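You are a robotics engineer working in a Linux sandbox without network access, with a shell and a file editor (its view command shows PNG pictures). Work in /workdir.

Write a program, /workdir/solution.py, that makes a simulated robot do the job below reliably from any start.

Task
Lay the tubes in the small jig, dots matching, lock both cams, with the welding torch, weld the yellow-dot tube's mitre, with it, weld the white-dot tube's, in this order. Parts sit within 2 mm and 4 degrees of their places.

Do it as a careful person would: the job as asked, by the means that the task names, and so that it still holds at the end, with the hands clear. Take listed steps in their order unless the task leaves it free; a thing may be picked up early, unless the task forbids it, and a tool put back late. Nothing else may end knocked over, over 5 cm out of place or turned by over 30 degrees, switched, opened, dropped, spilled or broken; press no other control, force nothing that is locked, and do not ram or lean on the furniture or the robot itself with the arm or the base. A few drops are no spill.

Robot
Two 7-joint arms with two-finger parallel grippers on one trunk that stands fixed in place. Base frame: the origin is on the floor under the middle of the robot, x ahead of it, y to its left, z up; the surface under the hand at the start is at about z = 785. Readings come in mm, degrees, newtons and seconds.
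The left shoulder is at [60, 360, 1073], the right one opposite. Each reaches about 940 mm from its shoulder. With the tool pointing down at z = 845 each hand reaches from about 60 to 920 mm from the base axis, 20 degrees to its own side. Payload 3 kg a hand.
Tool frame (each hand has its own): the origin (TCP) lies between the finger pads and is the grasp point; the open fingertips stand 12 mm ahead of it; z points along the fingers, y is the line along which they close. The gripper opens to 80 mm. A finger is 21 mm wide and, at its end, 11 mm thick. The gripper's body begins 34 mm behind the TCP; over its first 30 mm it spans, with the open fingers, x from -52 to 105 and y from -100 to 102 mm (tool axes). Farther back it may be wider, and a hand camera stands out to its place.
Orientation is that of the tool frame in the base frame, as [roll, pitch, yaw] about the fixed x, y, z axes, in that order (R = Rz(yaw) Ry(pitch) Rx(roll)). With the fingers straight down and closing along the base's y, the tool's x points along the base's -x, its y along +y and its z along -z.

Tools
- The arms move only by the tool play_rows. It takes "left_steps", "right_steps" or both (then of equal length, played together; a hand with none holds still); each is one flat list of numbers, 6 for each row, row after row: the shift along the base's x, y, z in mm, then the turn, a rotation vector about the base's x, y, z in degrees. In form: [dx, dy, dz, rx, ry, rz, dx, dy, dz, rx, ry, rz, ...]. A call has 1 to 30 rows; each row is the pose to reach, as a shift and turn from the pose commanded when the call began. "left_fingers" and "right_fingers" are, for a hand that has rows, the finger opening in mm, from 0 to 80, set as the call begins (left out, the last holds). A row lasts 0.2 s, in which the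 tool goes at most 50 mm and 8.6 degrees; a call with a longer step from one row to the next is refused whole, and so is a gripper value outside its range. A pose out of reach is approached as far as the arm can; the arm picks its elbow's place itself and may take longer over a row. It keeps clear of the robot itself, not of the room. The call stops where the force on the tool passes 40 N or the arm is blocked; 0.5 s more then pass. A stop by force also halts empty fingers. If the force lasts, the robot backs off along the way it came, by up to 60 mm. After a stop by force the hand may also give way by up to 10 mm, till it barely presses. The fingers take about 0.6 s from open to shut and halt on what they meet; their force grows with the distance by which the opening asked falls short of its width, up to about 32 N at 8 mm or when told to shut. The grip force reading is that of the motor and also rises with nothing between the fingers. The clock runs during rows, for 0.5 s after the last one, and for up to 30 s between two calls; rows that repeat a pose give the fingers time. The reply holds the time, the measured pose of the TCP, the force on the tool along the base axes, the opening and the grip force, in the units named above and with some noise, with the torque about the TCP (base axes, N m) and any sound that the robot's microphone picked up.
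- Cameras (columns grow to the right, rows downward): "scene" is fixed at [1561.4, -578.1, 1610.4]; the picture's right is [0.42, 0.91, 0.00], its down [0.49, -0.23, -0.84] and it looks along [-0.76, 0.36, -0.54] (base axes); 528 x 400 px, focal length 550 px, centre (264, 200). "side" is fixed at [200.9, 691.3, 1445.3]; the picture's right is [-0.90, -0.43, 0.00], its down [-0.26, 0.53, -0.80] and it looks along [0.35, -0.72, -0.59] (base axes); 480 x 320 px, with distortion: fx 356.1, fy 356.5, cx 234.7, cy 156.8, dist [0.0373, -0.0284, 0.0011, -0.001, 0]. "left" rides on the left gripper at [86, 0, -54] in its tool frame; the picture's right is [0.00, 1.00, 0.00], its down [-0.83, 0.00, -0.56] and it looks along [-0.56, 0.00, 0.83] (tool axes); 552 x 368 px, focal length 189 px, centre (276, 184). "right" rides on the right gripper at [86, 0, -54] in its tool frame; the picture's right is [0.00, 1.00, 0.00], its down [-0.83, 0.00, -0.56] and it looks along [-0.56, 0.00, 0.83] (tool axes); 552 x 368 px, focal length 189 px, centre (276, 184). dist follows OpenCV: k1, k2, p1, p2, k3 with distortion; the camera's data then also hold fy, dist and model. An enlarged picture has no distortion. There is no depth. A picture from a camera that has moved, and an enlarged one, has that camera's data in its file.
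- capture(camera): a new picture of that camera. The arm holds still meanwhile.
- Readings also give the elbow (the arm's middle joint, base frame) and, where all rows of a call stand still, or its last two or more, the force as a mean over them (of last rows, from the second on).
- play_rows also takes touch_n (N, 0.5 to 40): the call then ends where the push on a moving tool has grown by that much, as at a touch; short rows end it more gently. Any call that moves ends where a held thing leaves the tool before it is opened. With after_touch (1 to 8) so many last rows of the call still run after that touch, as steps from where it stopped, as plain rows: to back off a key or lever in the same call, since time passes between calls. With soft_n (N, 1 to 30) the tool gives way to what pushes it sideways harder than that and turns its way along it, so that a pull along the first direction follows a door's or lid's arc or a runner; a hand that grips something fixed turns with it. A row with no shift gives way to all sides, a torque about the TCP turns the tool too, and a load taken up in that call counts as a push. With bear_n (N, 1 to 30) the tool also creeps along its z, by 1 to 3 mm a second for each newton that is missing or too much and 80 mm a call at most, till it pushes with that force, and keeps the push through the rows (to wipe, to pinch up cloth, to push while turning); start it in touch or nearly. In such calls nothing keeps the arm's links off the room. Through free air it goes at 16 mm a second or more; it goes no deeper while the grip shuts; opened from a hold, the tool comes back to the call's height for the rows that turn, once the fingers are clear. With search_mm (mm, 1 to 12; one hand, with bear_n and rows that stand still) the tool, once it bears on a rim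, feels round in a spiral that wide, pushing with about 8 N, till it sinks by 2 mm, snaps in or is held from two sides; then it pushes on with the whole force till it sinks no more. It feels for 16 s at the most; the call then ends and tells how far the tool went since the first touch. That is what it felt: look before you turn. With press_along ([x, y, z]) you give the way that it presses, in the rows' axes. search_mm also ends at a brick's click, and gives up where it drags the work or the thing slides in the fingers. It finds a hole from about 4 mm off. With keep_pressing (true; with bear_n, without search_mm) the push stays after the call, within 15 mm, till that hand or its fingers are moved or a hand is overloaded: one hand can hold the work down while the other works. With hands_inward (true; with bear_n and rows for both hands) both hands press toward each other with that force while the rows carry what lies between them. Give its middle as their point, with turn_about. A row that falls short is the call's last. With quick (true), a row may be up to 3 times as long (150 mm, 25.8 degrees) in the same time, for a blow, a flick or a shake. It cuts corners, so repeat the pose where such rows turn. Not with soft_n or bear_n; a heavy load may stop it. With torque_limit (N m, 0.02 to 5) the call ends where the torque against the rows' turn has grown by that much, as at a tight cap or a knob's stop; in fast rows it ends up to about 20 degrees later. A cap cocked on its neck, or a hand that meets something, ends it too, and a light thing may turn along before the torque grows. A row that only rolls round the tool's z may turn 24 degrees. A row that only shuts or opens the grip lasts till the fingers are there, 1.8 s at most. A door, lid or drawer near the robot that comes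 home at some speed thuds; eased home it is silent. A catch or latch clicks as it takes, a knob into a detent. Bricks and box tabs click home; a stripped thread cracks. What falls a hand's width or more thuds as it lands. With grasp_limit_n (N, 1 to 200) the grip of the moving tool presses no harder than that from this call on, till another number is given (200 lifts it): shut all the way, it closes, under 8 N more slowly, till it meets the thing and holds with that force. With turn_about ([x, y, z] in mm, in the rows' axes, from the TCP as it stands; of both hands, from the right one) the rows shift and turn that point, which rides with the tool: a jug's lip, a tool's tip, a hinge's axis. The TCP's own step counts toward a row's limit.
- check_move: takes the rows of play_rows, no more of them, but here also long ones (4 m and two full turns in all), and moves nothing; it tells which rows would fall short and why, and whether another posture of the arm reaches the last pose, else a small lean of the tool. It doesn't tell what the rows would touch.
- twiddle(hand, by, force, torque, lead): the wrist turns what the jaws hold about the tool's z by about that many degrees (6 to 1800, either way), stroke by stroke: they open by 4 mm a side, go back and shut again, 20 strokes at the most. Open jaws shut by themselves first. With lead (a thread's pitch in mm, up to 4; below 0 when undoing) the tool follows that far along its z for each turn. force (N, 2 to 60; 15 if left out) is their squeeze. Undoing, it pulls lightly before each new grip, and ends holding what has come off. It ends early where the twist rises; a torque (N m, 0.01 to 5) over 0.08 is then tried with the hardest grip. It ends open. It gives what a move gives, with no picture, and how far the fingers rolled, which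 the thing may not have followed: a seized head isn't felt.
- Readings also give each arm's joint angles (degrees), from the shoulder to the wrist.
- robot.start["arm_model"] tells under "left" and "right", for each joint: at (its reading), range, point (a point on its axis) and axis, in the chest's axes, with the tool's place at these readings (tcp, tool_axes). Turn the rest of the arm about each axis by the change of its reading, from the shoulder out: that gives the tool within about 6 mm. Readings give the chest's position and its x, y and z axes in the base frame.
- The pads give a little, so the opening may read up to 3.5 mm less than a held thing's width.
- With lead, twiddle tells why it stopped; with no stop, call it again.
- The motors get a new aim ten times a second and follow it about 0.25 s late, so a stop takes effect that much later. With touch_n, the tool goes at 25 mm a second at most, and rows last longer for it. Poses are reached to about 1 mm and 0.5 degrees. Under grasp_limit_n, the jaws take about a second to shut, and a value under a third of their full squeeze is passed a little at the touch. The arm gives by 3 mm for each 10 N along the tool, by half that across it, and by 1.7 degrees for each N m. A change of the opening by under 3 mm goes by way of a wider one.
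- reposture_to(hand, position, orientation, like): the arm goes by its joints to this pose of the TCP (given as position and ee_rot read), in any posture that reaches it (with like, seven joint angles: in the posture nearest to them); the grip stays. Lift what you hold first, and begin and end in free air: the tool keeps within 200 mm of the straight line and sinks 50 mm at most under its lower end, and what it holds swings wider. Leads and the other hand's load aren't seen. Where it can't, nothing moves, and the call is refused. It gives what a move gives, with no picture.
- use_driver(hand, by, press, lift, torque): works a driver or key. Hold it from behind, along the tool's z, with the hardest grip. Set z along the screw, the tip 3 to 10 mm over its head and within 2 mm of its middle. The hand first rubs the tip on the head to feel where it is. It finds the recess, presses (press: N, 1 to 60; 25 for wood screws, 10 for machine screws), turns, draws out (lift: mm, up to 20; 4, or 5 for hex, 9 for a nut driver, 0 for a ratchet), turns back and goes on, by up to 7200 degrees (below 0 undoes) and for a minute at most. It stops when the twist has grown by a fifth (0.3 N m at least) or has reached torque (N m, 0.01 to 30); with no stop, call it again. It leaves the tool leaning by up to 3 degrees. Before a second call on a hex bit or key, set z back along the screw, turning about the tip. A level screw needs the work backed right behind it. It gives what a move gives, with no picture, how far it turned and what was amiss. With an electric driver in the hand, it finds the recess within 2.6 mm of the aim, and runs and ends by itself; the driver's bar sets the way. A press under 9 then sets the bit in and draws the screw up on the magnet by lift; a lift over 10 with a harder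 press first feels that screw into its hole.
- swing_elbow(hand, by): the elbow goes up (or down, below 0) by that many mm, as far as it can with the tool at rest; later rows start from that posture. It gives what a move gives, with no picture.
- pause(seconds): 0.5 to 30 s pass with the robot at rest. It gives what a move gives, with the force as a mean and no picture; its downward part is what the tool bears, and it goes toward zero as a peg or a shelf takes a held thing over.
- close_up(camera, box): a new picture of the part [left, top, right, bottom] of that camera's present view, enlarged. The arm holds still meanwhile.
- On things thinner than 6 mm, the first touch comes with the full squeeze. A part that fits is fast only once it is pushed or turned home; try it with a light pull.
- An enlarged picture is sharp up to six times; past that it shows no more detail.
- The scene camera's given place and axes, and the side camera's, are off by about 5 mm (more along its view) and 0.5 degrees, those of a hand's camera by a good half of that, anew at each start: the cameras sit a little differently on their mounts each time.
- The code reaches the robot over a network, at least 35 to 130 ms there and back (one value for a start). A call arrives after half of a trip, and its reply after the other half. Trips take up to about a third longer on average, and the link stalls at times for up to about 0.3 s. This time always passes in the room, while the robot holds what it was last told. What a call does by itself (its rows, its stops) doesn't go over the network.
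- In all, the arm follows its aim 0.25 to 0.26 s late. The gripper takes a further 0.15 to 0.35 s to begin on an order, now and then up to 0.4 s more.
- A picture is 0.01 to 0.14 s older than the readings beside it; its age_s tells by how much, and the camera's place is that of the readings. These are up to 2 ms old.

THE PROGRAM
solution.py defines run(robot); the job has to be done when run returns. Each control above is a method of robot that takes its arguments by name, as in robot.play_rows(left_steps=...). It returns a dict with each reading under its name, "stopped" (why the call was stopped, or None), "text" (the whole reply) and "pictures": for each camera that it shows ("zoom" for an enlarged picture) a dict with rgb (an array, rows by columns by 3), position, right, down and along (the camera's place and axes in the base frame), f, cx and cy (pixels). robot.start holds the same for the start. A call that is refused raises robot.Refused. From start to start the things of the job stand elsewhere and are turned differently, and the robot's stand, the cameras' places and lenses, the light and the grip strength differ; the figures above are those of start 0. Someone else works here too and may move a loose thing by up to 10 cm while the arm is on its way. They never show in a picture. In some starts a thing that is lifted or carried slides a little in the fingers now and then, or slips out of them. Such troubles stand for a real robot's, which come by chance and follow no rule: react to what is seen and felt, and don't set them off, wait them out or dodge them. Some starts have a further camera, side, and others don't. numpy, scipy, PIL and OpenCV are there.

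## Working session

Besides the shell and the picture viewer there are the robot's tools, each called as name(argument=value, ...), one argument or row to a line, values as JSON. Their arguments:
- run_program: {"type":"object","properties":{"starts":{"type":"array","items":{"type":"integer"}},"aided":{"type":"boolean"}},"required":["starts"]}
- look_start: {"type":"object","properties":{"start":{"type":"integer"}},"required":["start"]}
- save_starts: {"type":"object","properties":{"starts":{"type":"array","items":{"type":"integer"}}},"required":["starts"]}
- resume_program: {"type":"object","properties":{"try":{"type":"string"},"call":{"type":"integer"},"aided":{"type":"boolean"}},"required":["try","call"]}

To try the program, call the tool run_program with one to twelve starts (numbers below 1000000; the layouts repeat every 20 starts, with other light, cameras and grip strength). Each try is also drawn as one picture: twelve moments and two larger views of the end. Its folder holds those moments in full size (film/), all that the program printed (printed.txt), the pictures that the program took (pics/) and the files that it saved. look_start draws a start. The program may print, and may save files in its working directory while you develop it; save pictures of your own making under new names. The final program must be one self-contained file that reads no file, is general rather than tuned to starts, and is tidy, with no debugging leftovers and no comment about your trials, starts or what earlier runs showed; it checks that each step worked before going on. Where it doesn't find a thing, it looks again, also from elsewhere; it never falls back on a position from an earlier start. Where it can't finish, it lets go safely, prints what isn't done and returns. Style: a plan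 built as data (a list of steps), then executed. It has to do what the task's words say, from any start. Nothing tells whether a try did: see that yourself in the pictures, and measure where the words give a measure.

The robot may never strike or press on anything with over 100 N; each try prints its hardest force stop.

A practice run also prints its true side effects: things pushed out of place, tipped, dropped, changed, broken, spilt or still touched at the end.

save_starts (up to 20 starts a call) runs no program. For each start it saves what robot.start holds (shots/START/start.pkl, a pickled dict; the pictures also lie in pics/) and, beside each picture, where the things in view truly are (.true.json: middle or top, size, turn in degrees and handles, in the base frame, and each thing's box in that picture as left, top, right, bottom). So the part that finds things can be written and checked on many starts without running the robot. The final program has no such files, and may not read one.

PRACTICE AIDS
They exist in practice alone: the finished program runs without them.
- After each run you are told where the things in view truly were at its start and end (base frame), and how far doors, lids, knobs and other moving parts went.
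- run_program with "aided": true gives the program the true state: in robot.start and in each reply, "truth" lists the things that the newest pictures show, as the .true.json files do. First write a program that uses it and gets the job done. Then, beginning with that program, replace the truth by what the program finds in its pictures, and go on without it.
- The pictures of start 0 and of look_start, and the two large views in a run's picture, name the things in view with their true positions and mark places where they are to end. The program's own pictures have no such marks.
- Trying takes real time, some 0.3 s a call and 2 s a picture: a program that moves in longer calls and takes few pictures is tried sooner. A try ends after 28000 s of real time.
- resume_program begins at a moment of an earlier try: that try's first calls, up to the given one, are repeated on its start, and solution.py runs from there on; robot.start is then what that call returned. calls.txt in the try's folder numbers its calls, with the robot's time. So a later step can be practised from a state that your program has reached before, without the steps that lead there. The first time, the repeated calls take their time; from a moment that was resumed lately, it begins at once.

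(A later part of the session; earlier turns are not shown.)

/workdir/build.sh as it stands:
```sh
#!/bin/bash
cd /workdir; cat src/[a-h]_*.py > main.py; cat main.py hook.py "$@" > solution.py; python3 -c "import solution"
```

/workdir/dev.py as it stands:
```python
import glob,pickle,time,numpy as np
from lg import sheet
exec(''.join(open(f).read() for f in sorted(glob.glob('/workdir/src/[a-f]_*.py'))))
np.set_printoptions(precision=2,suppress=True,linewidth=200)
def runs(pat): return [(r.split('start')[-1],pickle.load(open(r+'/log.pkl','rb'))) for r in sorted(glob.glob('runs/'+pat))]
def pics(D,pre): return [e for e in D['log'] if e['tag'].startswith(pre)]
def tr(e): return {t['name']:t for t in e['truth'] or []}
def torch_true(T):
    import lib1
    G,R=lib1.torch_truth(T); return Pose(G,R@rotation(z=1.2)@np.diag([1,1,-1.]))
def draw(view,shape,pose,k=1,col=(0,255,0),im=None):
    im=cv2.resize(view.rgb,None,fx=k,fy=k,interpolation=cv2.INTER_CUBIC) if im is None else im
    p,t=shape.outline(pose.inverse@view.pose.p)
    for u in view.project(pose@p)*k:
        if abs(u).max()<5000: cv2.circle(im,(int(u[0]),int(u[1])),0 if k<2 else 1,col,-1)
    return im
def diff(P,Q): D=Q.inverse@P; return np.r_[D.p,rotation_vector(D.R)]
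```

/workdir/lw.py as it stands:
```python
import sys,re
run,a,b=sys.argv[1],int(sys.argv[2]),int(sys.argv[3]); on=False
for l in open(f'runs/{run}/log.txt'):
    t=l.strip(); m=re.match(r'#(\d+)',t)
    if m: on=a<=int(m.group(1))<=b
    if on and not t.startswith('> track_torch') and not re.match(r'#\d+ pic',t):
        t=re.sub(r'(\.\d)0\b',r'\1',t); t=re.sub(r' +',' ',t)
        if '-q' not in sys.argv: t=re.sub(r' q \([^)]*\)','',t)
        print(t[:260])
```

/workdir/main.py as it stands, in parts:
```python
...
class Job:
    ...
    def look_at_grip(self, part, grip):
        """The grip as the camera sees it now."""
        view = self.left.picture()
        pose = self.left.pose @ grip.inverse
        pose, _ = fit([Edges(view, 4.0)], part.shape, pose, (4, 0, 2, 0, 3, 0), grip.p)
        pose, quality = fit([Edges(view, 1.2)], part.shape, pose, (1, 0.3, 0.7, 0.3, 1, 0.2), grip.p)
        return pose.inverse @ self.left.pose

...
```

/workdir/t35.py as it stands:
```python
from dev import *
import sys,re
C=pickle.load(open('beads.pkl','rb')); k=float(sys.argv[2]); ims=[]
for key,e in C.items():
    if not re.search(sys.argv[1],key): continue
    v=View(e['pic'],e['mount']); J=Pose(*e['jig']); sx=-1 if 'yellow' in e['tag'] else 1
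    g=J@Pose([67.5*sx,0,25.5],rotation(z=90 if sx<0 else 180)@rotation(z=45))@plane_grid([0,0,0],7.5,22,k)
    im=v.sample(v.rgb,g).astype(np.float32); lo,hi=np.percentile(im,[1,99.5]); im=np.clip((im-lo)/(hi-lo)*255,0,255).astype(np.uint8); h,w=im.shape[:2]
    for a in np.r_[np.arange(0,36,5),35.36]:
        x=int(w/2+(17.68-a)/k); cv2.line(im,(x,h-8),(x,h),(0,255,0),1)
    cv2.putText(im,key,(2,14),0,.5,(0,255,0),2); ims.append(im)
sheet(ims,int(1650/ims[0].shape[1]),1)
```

View /workdir/v/m.png

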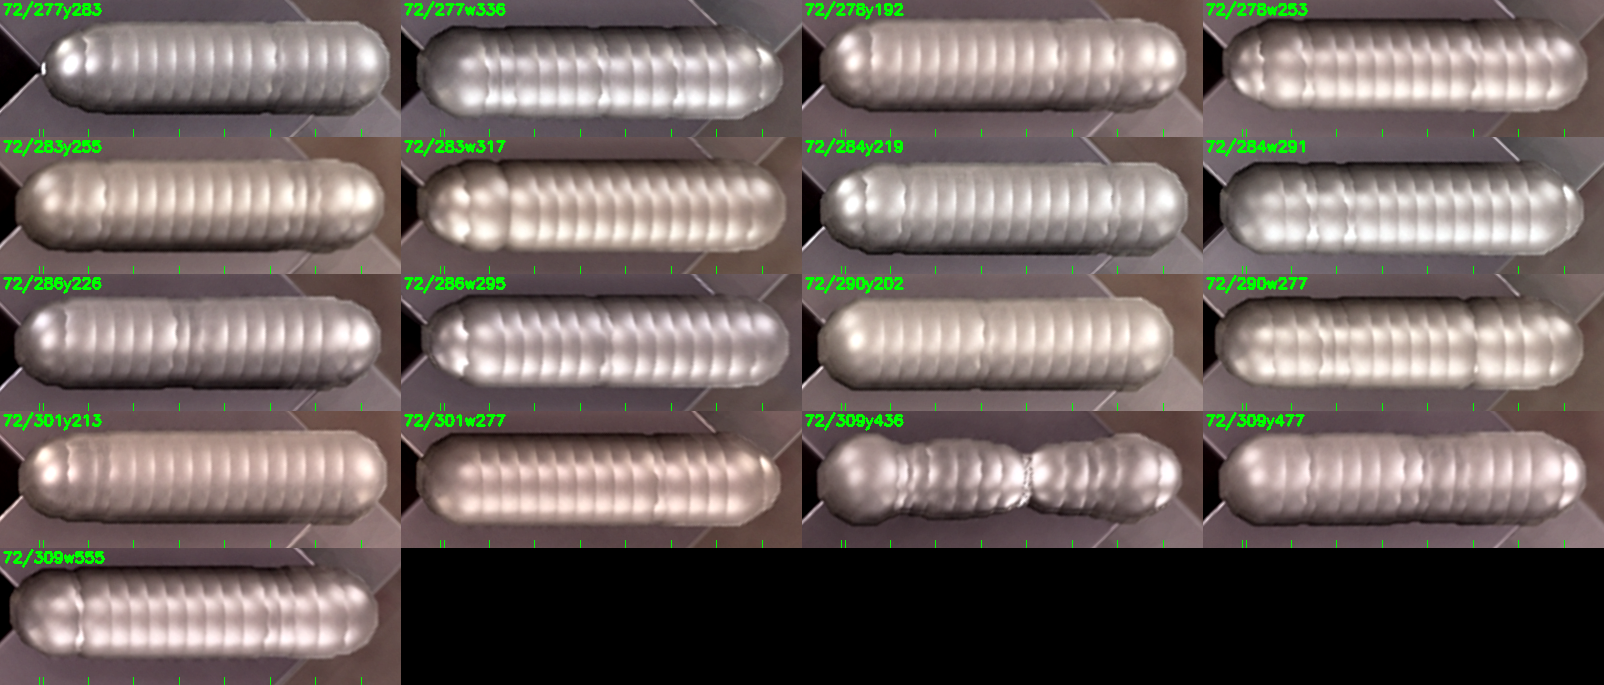

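```bash
cd /workdir && python3 t35.py '^72/(290y|283w|278y|290w)|^68/253w461|^68/253w406' 0.055; python3 lw.py 072_start290 172 196 | cut -c1-220; cat t51.py
```

```text
< track_torch True tip in hand [267.31 -84.09 0.25] <[12.5 0.1 -1.4] [ -0. 0.4 -179.9]>
< measure_tip True tip in hand [268.78 -77.84 5.18] <[12.1 0.2 -1.2] [ 3. 0.5 -178.5]>
> weld_runs:yellow
#175 291.7 play (r 7 (721.0 -30.3 1076.2) F (1.0 0.6 -7.2) T [ 0.08 -0.05 0.27] gap 34.6)
> face_torch
#176 293.2 play (l 5 (631.6 218.2 1063.5) F (0.4 -0.5 -0.5) T [ 0.02 -0.01 0.03] gap 70.3)
#177 295.7 repo (l 0 (632.1 217.2 1063.5) F (-0.8 0.3 0.1) T [ 0.01 -0.01 -0.01] gap 70.3)
#178 298.3 play (l 10 (680.9 13.5 1052.3) F (-0.2 -0.3 -0.2) T [-0.02 -0.02 -0.01] gap 70.3)
< face_torch True
#179 300.8 play (l 10 (692.1 -34.1 1049.5) F (-0.5 0.1 -0.3) T [-0.02 0.02 0.02] gap 70.3)
> line_up:yellow
< track_torch True tip in hand [268.81 -77.74 5.11] <[12.1 0.2 -1.2] [ 3. 0.4 -178.5]>
#182 304.8 play (l 11 (693.0 -34.3 1038.7) F (1.3 0.2 -0.6) T [0.02 0.03 0. ] gap 70.3) (r 11 (721.5 -29.2 1064.6) F (-0.3 -0.4 -6.4) T [ 0.04 -0.02 0.27] gap 34.6)
< track_torch True tip in hand [268.83 -77.67 5.01] <[12.1 0.2 -1.2] [ 3. 0.4 -178.5]>
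< line_up:yellow True
> weld_run:yellow
#185 312.6 play (l 30 (717.0 -11.2 1038.4) F (0.0 0.1 -0.9) T [-0. -0.02 0.02] gap 70.3) (r 30 (745.0 -5.6 1064.3) F (-0.8 -1.0 -6.2) T [ 0.05 -0.02 0.24] gap 34.6) !! heard: click
< weld_run:yellow None
> line_up:yellow
< track_torch True tip in hand [268.86 -77.56 4.99] <[12.1 0.3 -1.2] [ 3. 0.4 -178.5]>
#188 317.9 play (l 18 (692.8 -33.5 1038.3) F (-0.3 0.0 0.0) T [ 0.04 -0.03 0.03] gap 70.3) (r 18 (723.2 -28.3 1064.6) F (-0.2 -0.1 -6.9) T [0.02 0.01 0.24] gap 34.6)
< track_torch True tip in hand [268.87 -77.54 4.94] <[12.1 0.3 -1.2] [ 3. 0.4 -178.5]>
#191 321.2 play (l 8 (693.6 -33.3 1038.7) F (-0.1 0.8 -0.1) T [ 0.05 -0. -0.02] gap 70.3) (r 8 (722.3 -28.5 1065.3) F (0.1 -0.1 -6.8) T [0.02 0.01 0.25] gap 34.6)
< track_torch True tip in hand [268.87 -77.52 4.91] <[12.1 0.3 -1.2] [ 3. 0.4 -178.5]>
< line_up:yellow True
> weld_run:yellow
#194 325.2 play (l 11 (716.9 -10.6 1038.3) F (0.4 0.4 -0.2) T [ 0.01 -0.03 -0.01] gap 70.3) (r 11 (745.7 -5.7 1064.7) F (-0.5 -0.6 -6.6) T [0.03 0.01 0.21] gap 34.6) !! heard: click
< weld_run:yellow None
#195 326.1 play (l 2 (719.5 -9.6 1036.8) F (-0.8 0.7 -0.6) T [-0. 0.01 0.03] gap 70.3)
> back_away
#196 329.7 play (l 15 (657.8 242.8 1051.2) F (0.0 0.5 -0.9) T [-0.03 0.02 0.01] gap 70.3)
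from dev import *
import sys,re
# tip error (along, across(+x side), z) before and after every weld run
rows=[]
for r in sorted(sum([glob.glob('runs/'+p) for p in sys.argv[1:]],[])):
    if not glob.glob(r+'/log.pkl'): continue
    D=pickle.load(open(r+'/log.pkl','rb')); L=D['log']; txt=open(r+'/log.txt').read().split('\n')
    for i,l in enumerate(txt):
        if not l.strip().startswith('> weld_run:'): continue
        n=int(re.match(r'#(\d+)',txt[i+1].strip()).group(1)); nr=int(re.search(r'\(r (\d+)',txt[i+1]).group(1)); sx=-1 if 'yellow' in l else 1
        a=[e for e in L if e['n']<n][-1]; b=[e for e in L if e['n']>n][0]
        J=Pose(*a['jig']); H=Pose(*a['held'])
        def loc(P):
            t=J.inverse@(P@H@WIRE_TIP)-[sx*80,-12.5,25]; return np.array([(-sx*t[0]+t[1])*.7071,(t[0]+sx*t[1])*.7071,t[2]])
        A=Pose(*a['right']); 
        if 'line_up' in b['tag']:
            B=Pose(*b['right']); print(r[5:8],r.split('start')[1],l.strip()[11],nr,'start',loc(A),'end',loc(B),' hand shift err',B.p-A.p-J.R@np.array([-sx,1,0])*33.36*.7071,'turn',rotation_vector(B.R@A.R.T)); rows.append(np.r_[sx,loc(A),loc(B)])
    del D
rows=np.array(rows)
for sx in(-1,1): print(sx,rows[rows[:,0]==sx].mean(0),rows[rows[:,0]==sx].std(0))
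```

View /workdir/v/m.png

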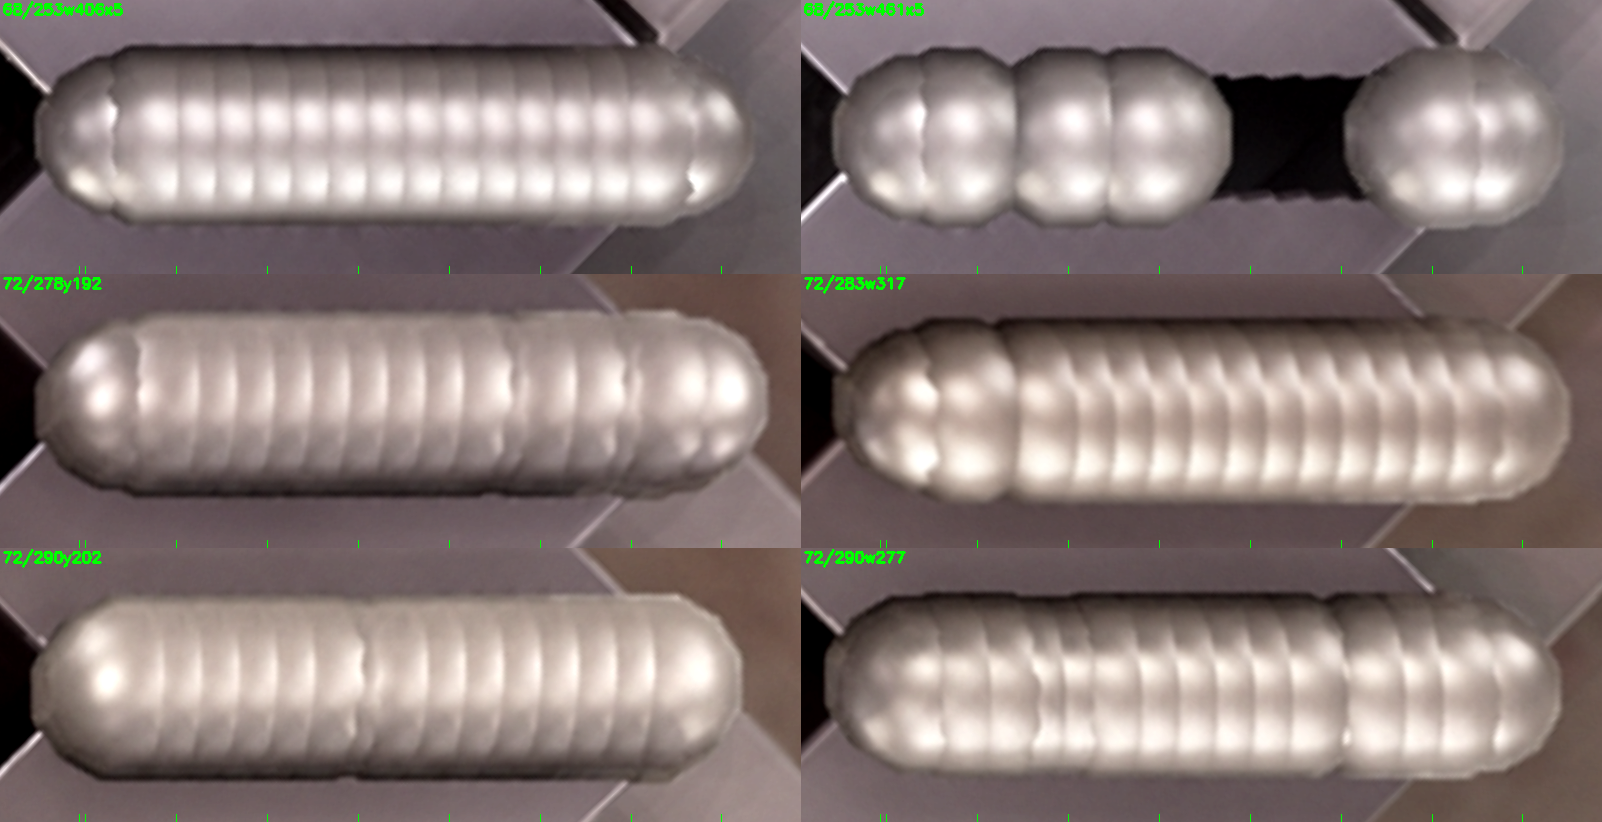

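```bash
cd /workdir && cat src/a_core.py src/b_dots.py src/c_shapes.py
```

```text
"""Lay three mitred tubes in the small jig, lock its cams and weld the two mitres.

The left hand lays the tubes, turns the cams and pulls the torch's trigger; the right hand holds the torch.
Everything is found in the pictures of the hand cameras. Lengths are in mm and angles in degrees.
The steps are listed in PLAN, at the end of the file.
"""

from copy import copy
from itertools import product

import cv2
import numpy as np
from scipy.optimize import least_squares
from scipy.spatial.transform import Rotation


# ---------------------------------------------------------------- geometry

def rotation(x=0.0, y=0.0, z=0.0):
    """Matrix of a rotation vector given in degrees."""
    return Rotation.from_rotvec([x, y, z], degrees=True).as_matrix()


def rotation_vector(matrix):
    return Rotation.from_matrix(matrix).as_rotvec(degrees=True)


def norm(vector):
    return float(np.linalg.norm(vector))


def unit(vectors):
    vectors = np.asarray(vectors, float)
    return vectors / np.maximum(np.linalg.norm(vectors, axis=-1, keepdims=True), 1e-9)


def wrap(angle):
    return (angle + 180.0) % 360.0 - 180.0


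def bearing(vector):
    return float(np.degrees(np.arctan2(vector[1], vector[0])))


class Pose:
    """A rigid frame; `pose @ other` chains frames or maps points."""

    def __init__(self, p=(0.0, 0.0, 0.0), R=None):
        self.p = np.array(p, float)
        self.R = np.eye(3) if R is None else R

    def __matmul__(self, other):
        if isinstance(other, Pose):
            return Pose(self.p + self.R @ other.p, self.R @ other.R)
        return np.asarray(other, float) @ self.R.T + self.p

    @property
    def inverse(self):
        return Pose(-self.R.T @ self.p, self.R.T)

    @property
    def yaw(self):
        return bearing(self.R[:, 0])

    def shifted(self, vector):
        return Pose(self.p + vector, self.R)

    def raised(self, dz):
        return self.shifted([0.0, 0.0, dz])

    def at_height(self, z):
        return self.raised(z - self.p[2])

    def gap_to(self, other):
        """Distance in mm and angle in degrees to another pose."""
        return norm(other.p - self.p), norm(rotation_vector(other.R @ self.R.T))


DOWN = np.diag([-1.0, 1.0, -1.0])
CAMERA_PITCH = 34.2
CAMERA_IN_TOOL = Pose([86.0, 0.0, -54.4], rotation(y=-CAMERA_PITCH) @ rotation(z=90))


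# ---------------------------------------------------------------- pictures

class View:
    """A picture with its camera, corrected by `mount`: shift, turn and focal error."""

    def __init__(self, picture, mount, stated=None):
        self.picture = picture
        self.rgb = picture['rgb']
        stated = stated or Pose(picture['position'], np.c_[picture['right'], picture['down'], picture['along']])
        self.pose = stated @ Pose(mount[:3], rotation(*mount[3:6]))
        self.f = picture['f'] * (1.0 + mount[6] / 100.0)
        self.centre = np.array([picture['cx'], picture['cy']])

    def within(self, frame):
        """The same view, with points given in another frame."""
        view = copy(self)
        view.pose = frame.inverse @ self.pose
        return view

    def project(self, points):
        local = (np.asarray(points, float) - self.pose.p) @ self.pose.R
        return local[..., :2] / np.maximum(local[..., 2:], 1e-3) * self.f + self.centre

    def rays(self, pixels):
        flat = (np.asarray(pixels, float) - self.centre) / self.f
        return unit(np.concatenate([flat, np.ones_like(flat[..., :1])], -1) @ self.pose.R.T)

    def sample(self, image, points):
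        """Values of an image of this view at 3-D points; zero outside the picture."""
        pixels = (self.project(points) - 0.5).astype(np.float32)
        grid = pixels.reshape(-1, pixels.shape[-2], 2)
        values = cv2.remap(image, grid, None, cv2.INTER_LINEAR)
        return values.reshape(pixels.shape[:-1] + image.shape[2:])


def plane_grid(centre, half_x, half_y, step):
    """Points of a level patch; rows run along x and columns along y."""
    xs = np.arange(-half_x, half_x + step / 2, step)
    ys = np.arange(-half_y, half_y + step / 2, step)
    return np.stack(np.meshgrid(xs, ys, [0.0], indexing='ij'), -1)[:, :, 0] + centre


def tint(rgb, colour):
    """How strongly each pixel has the colour of a paint dot."""
    r, g, b = np.moveaxis(rgb.astype(np.float32), -1, 0)
    if colour == 'red':
        return r - np.maximum(g, b)
    if colour == 'yellow':
        return np.minimum(r, g) - b
    return 2 * np.minimum(np.minimum(r, g), b) - np.maximum(np.maximum(r, g), b)


DOT_RADIUS = 7.0
DOT_CONTRAST = 45.0


def dot_map(view, colour, grid, step):
    """From 0 to 1: how much each place of a level grid stands out from all sides like a dot."""
    patch = tint(view.sample(view.rgb, grid), colour)
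    ring = np.radians(np.arange(0, 360, 45))

    def around(radius):
        shifts = np.c_[np.cos(ring), np.sin(ring)] * radius / step
        return [cv2.warpAffine(patch, np.float32([[1, 0, dx], [0, 1, dy]]), patch.shape[::-1],
                               borderValue=255) for dx, dy in shifts]

    patch = cv2.GaussianBlur(patch, (0, 0), 1.0 / step)
    inner, outer = np.sort(around(DOT_RADIUS - 3), 0), np.sort(around(DOT_RADIUS + 3), 0)
    return np.clip((inner[1] - outer[-2]) / DOT_CONTRAST, 0, 1)


def dot_centre(view, colour, guess, reach=8.0):
    """Middle of a whole, round dot near `guess`, at that height; None if there is none."""
    step = 0.5
    grid = plane_grid(guess, reach + 12, reach + 12, step)
    strength = cv2.GaussianBlur(dot_map(view, colour, grid, step), (0, 0), 1.5 / step)
    strength[np.linalg.norm(grid - guess, axis=-1) > reach] = 0
    peak = np.unravel_index(strength.argmax(), strength.shape)
    if strength[peak] < 0.15:
        return None
    centre, angles = grid[peak], np.radians(np.arange(0, 360, 10))
    spokes = np.c_[np.cos(angles), np.sin(angles), 0 * angles]
    radii = np.arange(3.0, 11.01, 0.25)
    image = cv2.GaussianBlur(tint(view.rgb, colour), (0, 0), 0.6)
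    for _ in range(3):
        profiles = view.sample(image, centre + spokes[:, None] * radii[:, None])
        fall = np.maximum(profiles[:, :-1] - profiles[:, 1:], 0) ** 3 + 1e-6
        rim = fall @ (radii[1:] - 0.125) / fall.sum(1)
        circle = least_squares(lambda c: spokes[:, :2] @ c[:2] + c[2] - rim, [0, 0, DOT_RADIUS],
                               loss='cauchy', f_scale=0.3)
        centre = centre + [*circle.x[:2], 0]
    round_enough = np.mean(np.abs(circle.fun) < 0.6) > 0.8 and abs(circle.x[2] - DOT_RADIUS) < 1.0
    return centre if round_enough else None


# ---------------------------------------------------------------- the jig

# The jig's frame: the origin is the inner red dot on the plate's top, y points to the cams.
TABLE_Z = 785.0
PLATE_THICKNESS = 10.0
PAINT = 0.6
JIG_DOTS = [('red', (0.0, 0.0, PAINT)), ('red', (0.0, -22.6, PAINT)),
            ('yellow', (-67.9, 76.0, PAINT)), ('yellow', (-91.6, 68.0, PAINT)),
            ('white', (67.9, 76.0, PAINT)), ('white', (91.6, 68.0, PAINT))]


def search_jig(view, centre, half_x, half_y):
    """Rough pose of the jig, from the pattern of its six dots; None if it isn't seen."""
    step = 2.0
    grid = plane_grid([centre[0], centre[1], TABLE_Z + PLATE_THICKNESS], half_x, half_y, step)
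    maps = {colour: cv2.GaussianBlur(cv2.dilate(dot_map(view, colour, grid, step), None), (0, 0), 1)
            for colour in ('red', 'yellow', 'white')}
    most, found = 2.4, None
    for yaw in np.arange(-30, 31, 1.5):
        votes = 0
        for colour, place in JIG_DOTS:
            dx, dy, _ = rotation(z=yaw) @ place / step
            votes = votes + cv2.warpAffine(maps[colour], np.float32([[1, 0, -dy], [0, 1, -dx]]),
                                           grid.shape[1::-1])
        if votes.max() > most:
            most = votes.max()
            found = Pose(grid[np.unravel_index(votes.argmax(), votes.shape)], rotation(z=yaw))
    return found


def calibrate(pictures, jig):
    """Fit a hand camera's mount and the jig's pose to the dots in several pictures.

    Returns (mount, jig), or None if too few dots were seen or they disagree."""
    def unpack(x):
        return x[:7], Pose(x[7:10], rotation(z=x[10]))

    def misfit(x, sightings):
        mount, pose = unpack(x)
        views = [View(picture, mount) for picture in pictures]
        errors = [(views[i].project(pose @ place) - pixel) / 0.25 for i, place, pixel in sightings]
        expected = np.r_[mount / [3, 3, 4, 0.4, 0.4, 0.4, 0.5], (x[9] - TABLE_Z - PLATE_THICKNESS) / 2]
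        return np.concatenate(errors + [expected])

    x = np.r_[np.zeros(7), jig.p, jig.yaw]
    for reach in (12.0, 4.0):
        mount, jig = unpack(x)
        sightings = []
        for i, picture in enumerate(pictures):
            view = View(picture, mount)
            for colour, place in JIG_DOTS:
                seen = dot_centre(view, colour, jig @ place, reach)
                if seen is not None:
                    sightings.append((i, place, view.project(seen)))
        if len(sightings) < 3 * len(pictures):
            return None
        fit = least_squares(misfit, x, args=(sightings,), loss='soft_l1')
        x = fit.x
    return unpack(x) if np.median(np.abs(fit.fun)) < 2.0 else None


# ---------------------------------------------------------------- shapes and their outlines

SECTION = 25.0
DIAGONAL = SECTION * np.sqrt(2)
WALL = 1.5


class Tube:
    """The edges of a square tube along x with a dot on top, from its outline in plan, listed anticlockwise."""

    def __init__(self, corners):
        corners = np.c_[corners, np.zeros(len(corners))]
        spans = np.roll(corners, -1, 0) - corners
        up = np.array([0.0, 0.0, 1.0])
        sides = unit(np.cross(spans, up))
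        edges = []
        for i, (corner, span, side) in enumerate(zip(corners, spans, sides)):
            top = corner + SECTION / 2 * up
            edges += [(top, span, side, up), (top - SECTION * up, span, side, -up),
                      (top, -SECTION * up, side, sides[i - 1])]
            if span[1]:
                across, down = np.array([span, -SECTION * up]) * (1 - 2 * WALL / SECTION)
                first = corner + (span - across - down) / 2
                edges += [(first, across, side, side), (first + down, across, side, side),
                          (first, down, side, side), (first + across, down, side, side)]
        rows = []
        for start, span, face, other in edges:
            count = int(min(norm(span) / 2.5, 24))
            rows += [(start + span * (k + 1) / (count + 1), unit(span), face, other) for k in range(count)]
        for angle in range(0, 360, 15):
            spoke, tangent, _ = rotation(z=angle).T
            rows.append((DOT_RADIUS * spoke + (SECTION / 2 + PAINT) * up, tangent, up, up))
        self.points, self.tangents, self.faces, self.others = np.moveaxis(np.array(rows), 1, 0)

    def outline(self, eye):
        """Points and directions of the edges that show from `eye`."""
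        sight = unit(eye - self.points)
        shown = np.maximum((sight * self.faces).sum(1), (sight * self.others).sum(1)) > 0.05
        return self.points[shown], self.tangents[shown]


class Edges:
    """The edges in a view, for telling how well a shape at some pose lies on them."""

    def __init__(self, view, blur):
        self.view = view
        shade = cv2.GaussianBlur(np.log(view.rgb.astype(np.float32) + 25), (0, 0), blur)
        gx, gy = (cv2.Sobel(shade, -1, *order, scale=blur / 8) for order in ((1, 0), (0, 1)))
        self.tensor = np.dstack([(gx * gx).mean(2), (gx * gy).mean(2), (gy * gy).mean(2)])

    def strengths(self, points, tangents):
        """From 0 to 1: how clear an edge runs through each point in the given direction."""
        tx, ty = np.moveaxis(unit(self.view.project(points + tangents) - self.view.project(points)), -1, 0)
        xx, xy, yy = np.moveaxis(self.view.sample(self.tensor, points), -1, 0)
        along = xx * tx * tx + 2 * xy * tx * ty + yy * ty * ty
        across = np.sqrt(np.maximum(xx + yy - 5 * along, 0))
        return across / (across + 0.04)


def matches(edges, shape, pose, moves):
    """How well the shape lies on the edges after each move (shift and turn in its own frame)."""
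    turns = pose.R @ Rotation.from_rotvec(moves[:, 3:], degrees=True).as_matrix()
    turns, places = turns.transpose(0, 2, 1), (pose @ moves[:, :3])[:, None]
    total = 0.0
    for one in edges:
        points, tangents = shape.outline(pose.inverse @ one.view.pose.p)
        total = total + one.strengths(points @ turns + places, tangents @ turns).mean(1)
    return total / len(edges)


def match(edges, shape, pose):
    return float(matches(edges, shape, pose, np.zeros((1, 6)))[0])


def fit(edges, shape, pose, spread, about=(0.0, 0.0, 0.0), rounds=10, count=160):
    """The best pose near `pose`, and its match, by a narrowing random search.

    `spread` gives the likely shifts and turns in the shape's frame; the turns go round `about`."""
    rng = np.random.default_rng(0)
    root, about = np.diag(np.array(spread, float)), np.array(about)
    for _ in range(rounds):
        tries = rng.normal(size=(count, len(root))) @ root * (np.arange(count) > 0)[:, None]
        moves = tries.copy()
        moves[:, :3] += about - Rotation.from_rotvec(tries[:, 3:], degrees=True).apply(about)
        top = np.argsort(-matches(edges, shape, pose, moves))[:count // 10]
        pose = pose @ Pose(moves[top[0], :3], rotation(*moves[top[0], 3:]))
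        root = np.linalg.qr(np.vstack([0.35 * root, 0.8 * (tries[top] - tries[top[0]]) / np.sqrt(len(top))]))[1]
    return pose, match(edges, shape, pose)
```

```bash
cd /workdir && cat src/d_parts.py; sed -n 1,60p src/e_torch.py; python3 - <<'E'
import ast,re
s=open('main.py').read(); t=ast.parse(s)
names=set()
for n in ast.walk(t):
    if isinstance(n,(ast.FunctionDef,ast.ClassDef)): names.add(n.name)
    if isinstance(n,ast.Name) and isinstance(n.ctx,ast.Store): names.add(n.id)
    if isinstance(n,ast.Attribute) and isinstance(n.ctx,ast.Store): names.add(n.attr)
    if isinstance(n,ast.alias): names.add(n.asname or n.name)
print([n for n in names if len(re.findall(r'\b'+re.escape(n)+r'\b',s))<2])
for f in ast.walk(t):
    if isinstance(f,ast.FunctionDef):
        st={n.id for n in ast.walk(f) if isinstance(n,ast.Name) and isinstance(n.ctx,ast.Store)}|{a.arg for a in f.args.args}
        ld={n.id for n in ast.walk(f) if isinstance(n,ast.Name) and isinstance(n.ctx,ast.Load)}
        if st-ld-{'_','self'}: print(f.name,st-ld-{'_','self'})
E
```

```text
# ---------------------------------------------------------------- the three parts

class Part:
    """A mitred square tube: x runs along it, z out of its dotted face; `seat` is in the jig's frame."""

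    def __init__(self, name, colour, corners, seat):
        self.name, self.colour, self.seat = name, colour, seat
        self.shape = Tube(corners)


BAR = Part('red-dot bar', 'red', [(-80, -12.5), (80, -12.5), (55, 12.5), (-55, 12.5)],
           Pose([0, 0, 12.5]))
YELLOW = Part('yellow-dot tube', 'yellow', [(-70, -12.5), (70, -12.5), (45, 12.5), (-70, 12.5)],
              Pose([-67.5, 57.5, 12.5], rotation(z=-90)))
WHITE = Part('white-dot tube', 'white', [(-70, -12.5), (45, -12.5), (70, 12.5), (-70, 12.5)],
             Pose([67.5, 57.5, 12.5], rotation(z=-90)))
PARTS = (BAR, YELLOW, WHITE)
DOT_IN_PART = np.array([0.0, 0.0, SECTION / 2 + PAINT])
AXIS = np.outer(np.linspace(-60, 60, 13), [1.0, 0.0, 0.0])
WAYS_ROUND = [Pose(R=rotation(x=roll) @ rotation(z=flip)) for roll in range(0, 360, 90) for flip in (0, 180)]


def best(scored, count):
    """The highest of some (thing, score) pairs."""
    return sorted(scored, key=lambda item: -item[1])[:count]


def peaks(strength, count, spacing):
    """Indices of the highest separate peaks of a map."""
    tops = np.argwhere((strength == cv2.dilate(strength, np.ones((spacing, spacing)))) & (strength > 0))
    return sorted(map(tuple, tops), key=lambda index: -strength[index])[:count]


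def dot_places(views, part, centre, height):
    """Likely places of a part's dot at a height over the table, with their strengths."""
    step = 2.0
    grid = plane_grid([*centre[:2], TABLE_Z + height + PAINT], 220, 260, step)
    strength = cv2.GaussianBlur(sum(dot_map(view, part.colour, grid, step) for view in views), (0, 0), 1.5)
    return [(grid[index], strength[index]) for index in peaks(strength, 4, 9) if strength[index] > 0.3]


def poses_by_dot(edges, part, dot, tilts):
    """The part turned about its dot to suit the edges best, and the same end for end."""
    turns = Rotation.from_euler('ZY', list(product(range(0, 360, 3), tilts)), degrees=True)
    moves = np.c_[-turns.apply(DOT_IN_PART), turns.as_rotvec(degrees=True)]
    move = moves[matches(edges, part.shape, Pose(dot), moves).argmax()]
    return [Pose(dot + move[:3], rotation(*move[3:]) @ rotation(z=flip)) for flip in (0, 180)]


def search_part(views, part, centre):
    """Pose of a part that lies flat on the table with its dot up; or None."""
    edges = [Edges(view, 1.2) for view in views]
    found = [fit(edges, part.shape, pose, (1.5, 1.5, 0, 0, 0, 1.5), rounds=6)
             for dot, _ in dot_places(views, part, centre, SECTION) for pose in poses_by_dot(edges, part, dot, [0])]
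    return next((pose for pose, quality in best(found, 1) if quality > 0.42), None)


def frame_along(middle, direction):
    """The frame with x along a direction and y level."""
    return Pose(middle, rotation(z=bearing(direction)) @ rotation(y=-np.degrees(np.arcsin(unit(direction)[2]))))


def axis_gap(pose, other):
    """How far apart the axes of two parts are."""
    return float(np.linalg.norm((pose @ AXIS)[:, None] - other @ AXIS, axis=-1).min())


def line_strength(edges, lines):
    """How clearly each row of points lies on a straight edge."""
    tangents = unit(lines[..., -1:, :] - lines[..., :1, :]) + 0 * lines
    return np.mean([one.strengths(lines, tangents).mean(-1) for one in edges], 0)


def straight_edges(edges, centre):
    """Rows of points along the straight edges of each view, at the heights where the other views see them too."""
    heights, detector = TABLE_Z + np.arange(0.0, 80.0, 2.0), cv2.createLineSegmentDetector(0, 0.8, 0.6, 1.0)
    for one in edges:
        view, others = one.view, [other for other in edges if other is not one]
        segments = detector.detect(cv2.cvtColor(view.rgb, cv2.COLOR_RGB2GRAY))[0]
        for rays in view.rays(np.reshape([] if segments is None else segments, (-1, 2, 2)) + 0.5):
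            firsts, lasts = (view.pose.p + np.outer(heights - view.pose.p[2], ray / ray[2]) for ray in rays)
            length = norm(lasts[15] - firsts[15])
            if 30 < length < 190 and norm(firsts[15] - centre) < 260:
                first, last = np.nonzero(np.abs(heights[:, None] - heights) < 0.7 * length)
                lines = np.linspace(firsts[first], lasts[last], 12, axis=1)
                yield lines[line_strength(others, lines).argmax()]


def tubes_by_edge(edges, line):
    """Poses of the square tubes that have a line as one long edge and suit the views best, with their strengths."""
    frame, weight = frame_along(line.mean(0), line[-1] - line[0]), min(norm(line[-1] - line[0]), 110) ** 0.4
    rolls = np.arange(0, 360, 5)
    spokes = np.array([frame.R @ rotation(x=roll)[:, 1] for roll in rolls])[:, None]
    near, far = (line_strength(edges, line + radius * spokes) for radius in (SECTION, DIAGONAL))
    strength = weight * (line_strength(edges, line) + near + np.roll(near, -90 // 5) + np.roll(far, -45 // 5))
    return [(frame @ Pose(R=rotation(x=rolls[index])) @ Pose([0, SECTION / 2, SECTION / 2]), strength[index])
            for _, index in peaks(strength[None], 2, 5)]


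def dot_shows(views, part, pose):
    """From 0 to 1: how clearly there is paint where a part at some pose has its dot."""
    spokes = np.array([rotation(z=angle)[0] for angle in range(0, 360, 30)])
    rings = pose @ (DOT_IN_PART + np.multiply.outer([3.0, 10.5], spokes))
    shades = [np.median(tint(view.sample(view.rgb, rings), part.colour), 1)
              for view in views if unit(view.pose.p - pose.p) @ pose.R[:, 2] > 0.15]
    return np.clip(max((inner - outer for inner, outer in shades), default=0) / DOT_CONTRAST, 0, 1)


def search_fallen(views, part, centre, possible):
    """Pose of a part that lies any way round or on other things, among those that are `possible`; or None."""
    def refined(poses):
        found = [fit(edges, part.shape, pose, (3, 1, 1.5, 4, 2, 1.5)) for pose in poses]
        return [(pose, quality) for pose, quality in found if possible(pose)]

    edges = [Edges(view, 1.2) for view in views]
    tubes = [tube for line in straight_edges(edges, centre) for tube in tubes_by_edge(edges, line) if possible(tube[0])]
    slides, by_edge = np.outer(np.arange(-66, 67, 2), [1.0, 0, 0, 0, 0, 0]), []
    for (tube, _), way in product(best(tubes, 30), WAYS_ROUND):
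        scores = matches(edges, part.shape, tube @ way, slides)
        by_edge.append((tube @ way @ Pose(slides[scores.argmax(), :3]), scores.max()))
    dots = [dot for height in range(25, 76, 5) for dot in dot_places(views, part, centre, height)]
    by_dot = [(pose, match(edges, part.shape, pose)) for dot, _ in best(dots, 12)
              for pose in poses_by_dot(edges, part, dot, range(-24, 25, 8)) if possible(pose)]
    found = refined(pose for pose, _ in best(by_edge, 10) + best(by_dot, 4))
    found = refined(pose @ way for pose, _ in best(found, 1) for way in WAYS_ROUND)
    found = [(pose, quality + 0.15 * dot_shows(views, part, pose)) for pose, quality in found if quality > 0.49]
    return next((pose for pose, _ in best(found, 1)), None)


def sight_part(view, part, guess):
    """Pose of a part close to `guess`, by its dot or, where glare hides that, by its outline alone; or None."""
    dot = dot_centre(view, part.colour, guess @ DOT_IN_PART)
    if dot is None:
        pose, _ = fit([Edges(view, 3.0)], part.shape, guess, (2, 1.5, 0, 0, 0, 1))
        pose, quality = fit([Edges(view, 1.2)], part.shape, pose, (0.7, 0.5, 0, 0, 0, 0.5))
        return pose if quality > 0.45 else None
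    guess = guess.shifted(dot - guess @ DOT_IN_PART)
    pose, quality = fit([Edges(view, 1.2)], part.shape, guess, (0, 0, 0, 0, 0, 1.5))
    return pose if quality > 0.25 else None


# ---------------------------------------------------------------- the torch

class Rods:
    """Round bodies, each a chain of (x, y, radius) in the plane z = 0, with rims that show as edges."""

    def __init__(self, chains, rims=(), spacing=3.0):
        rows = []
        for chain in chains:
            for start, end in zip(np.array(chain[:-1]), np.array(chain[1:])):
                length = norm(end[:2] - start[:2])
                count = max(1, round(length / spacing))
                rows += [np.r_[start + (end - start) * (k + 0.5) / count, (end - start) / length]
                         for k in range(count)]
        x, y, self.radii, dx, dy, self.tapers = np.array(rows).T
        self.centres, self.axes = np.c_[x, y, 0 * x], np.c_[dx, dy, 0 * x]
        rows = []
        for (x, y, radius), facing in rims:
            axis = np.r_[facing, 0.0]
            for angle in range(0, 360, 20):
                spoke = rotation(*(unit(axis) * angle))[:, 2]
                rows.append(([x, y, 0] + radius * spoke, np.cross(unit(axis), spoke), spoke, axis))
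        self.rims = np.moveaxis(np.array(rows), 1, 0)

    def outline(self, eye):
        """Points and directions of the silhouette and the rims as they show from `eye`."""
        sight = eye - self.centres
        side = np.cross(self.axes, sight)
        offside = np.linalg.norm(side, axis=1, keepdims=True)
        toward = np.cross(side, self.axes) / offside
        lean = np.clip((self.radii + self.tapers * (sight * self.axes).sum(1))[:, None] / offside, -1, 1)
        normals = [lean * toward + sign * np.sqrt(1 - lean ** 2) * side / offside for sign in (1, -1)]
        points, tangents, spokes, ends = self.rims
        sight = unit(eye - points)
        shown = np.maximum((sight * spokes).sum(1), (sight * ends).sum(1)) > 0.1
        return (np.vstack([self.centres + n * self.radii[:, None] for n in normals] + [points[shown]]),
                np.vstack([self.axes + n * self.tapers[:, None] for n in normals] + [tangents[shown]]))


# The torch's frame: the origin is the handle's middle, x points to the cable, y to the trigger.
BEND = 50.0
NOZZLE_AXIS = rotation(z=-BEND) @ [-1.0, 0.0, 0.0]
WIRE_TIP = np.array([-254.6, 84.7, 0.0])
HANDLE_RADIUS = 18.5
SCREW = np.array([-59.7, 0.0, -HANDLE_RADIUS])
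SCREW_RADIUS = 2.3


def on_nozzle(behind_tip, radius):
    return (*(WIRE_TIP - behind_tip * NOZZLE_AXIS)[:2], radius)


HANDLE_RODS = [[(-85, 0, 10.5), (-76, 0, 16), (-45, 0, 18), (-25, 0, 16.3), (45, 0, 16.6), (62, 0, 18)],
               [(-62, 26, 4.3), (-16, 26, 4.3)], [(-97, 0, 9.3), (-85, 0, 9.3)]]
HANDLE_RIMS = [((-97, 0, 9.3), (-1, 0)), ((-85, 0, 9.5), (1e-3, 0)), ((-14, 26, 3.5), (1, 0))]
NECK_ROD = ([(-98, 0, 6.8)]
            + [(-166 - 38 * np.sin(a), 38 - 38 * np.cos(a), 6.8) for a in np.radians(np.arange(0, 51, 10))]
            + [on_nozzle(70, 6.8)])
NOZZLE_ROD = [on_nozzle(63, 9.5), on_nozzle(26.8, 9.5), on_nozzle(10.8, 7)]
['__matmul__']
look_at_grip {'quality'}
```

```bash
cd /workdir && sed -i 's/        pose, quality = fit(\[Edges(view, 1.2)\], part.shape, pose, (1, 0.3, 0.7, 0.3, 1, 0.2), grip.p)/        pose, _ = fit([Edges(view, 1.2)], part.shape, pose, (1, 0.3, 0.7, 0.3, 1, 0.2), grip.p)/' src/h_job.py && ./build.sh && cp main.py solution.py && cp main.py old/final_073.py && python3 -c "import solution" && grep -nE "open\(|pickle|truth|_ST|import " solution.py; ls runs | sed 's/.*start//' | sort -n | uniq | tail -22 | tr '\n' ' '
```

```text
8:from copy import copy
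9:from itertools import product
11:import cv2
12:import numpy as np
13:from scipy.optimize import least_squares
14:from scipy.spatial.transform import Rotation
859:PLAIN_STANCE = np.array([12.0, 44.0, 2.0])
869:TRIGGER_STROKE = 9.0
899:        self.trigger_stroke = TRIGGER_STROKE
1240:        place, swing = (rest @ TORCH_GRIP).p, wrap(self.jig.yaw + PLAIN_STANCE[0] - rest.yaw)
1348:            return np.r_[(other - PLAIN_STANCE) / [10, 12, 10], (strain + TORQUE_SLOPES @ (other - stance)) / 0.008,
1377:        spot, stance, strain, askew = self.seam_point(part, DIAGONAL / 2, 40), PLAIN_STANCE, 0.0, False
250 253 258 259 261 269 270 271 272 273 274 275 277 278 281 283 284 286 289 290 301 309 
```

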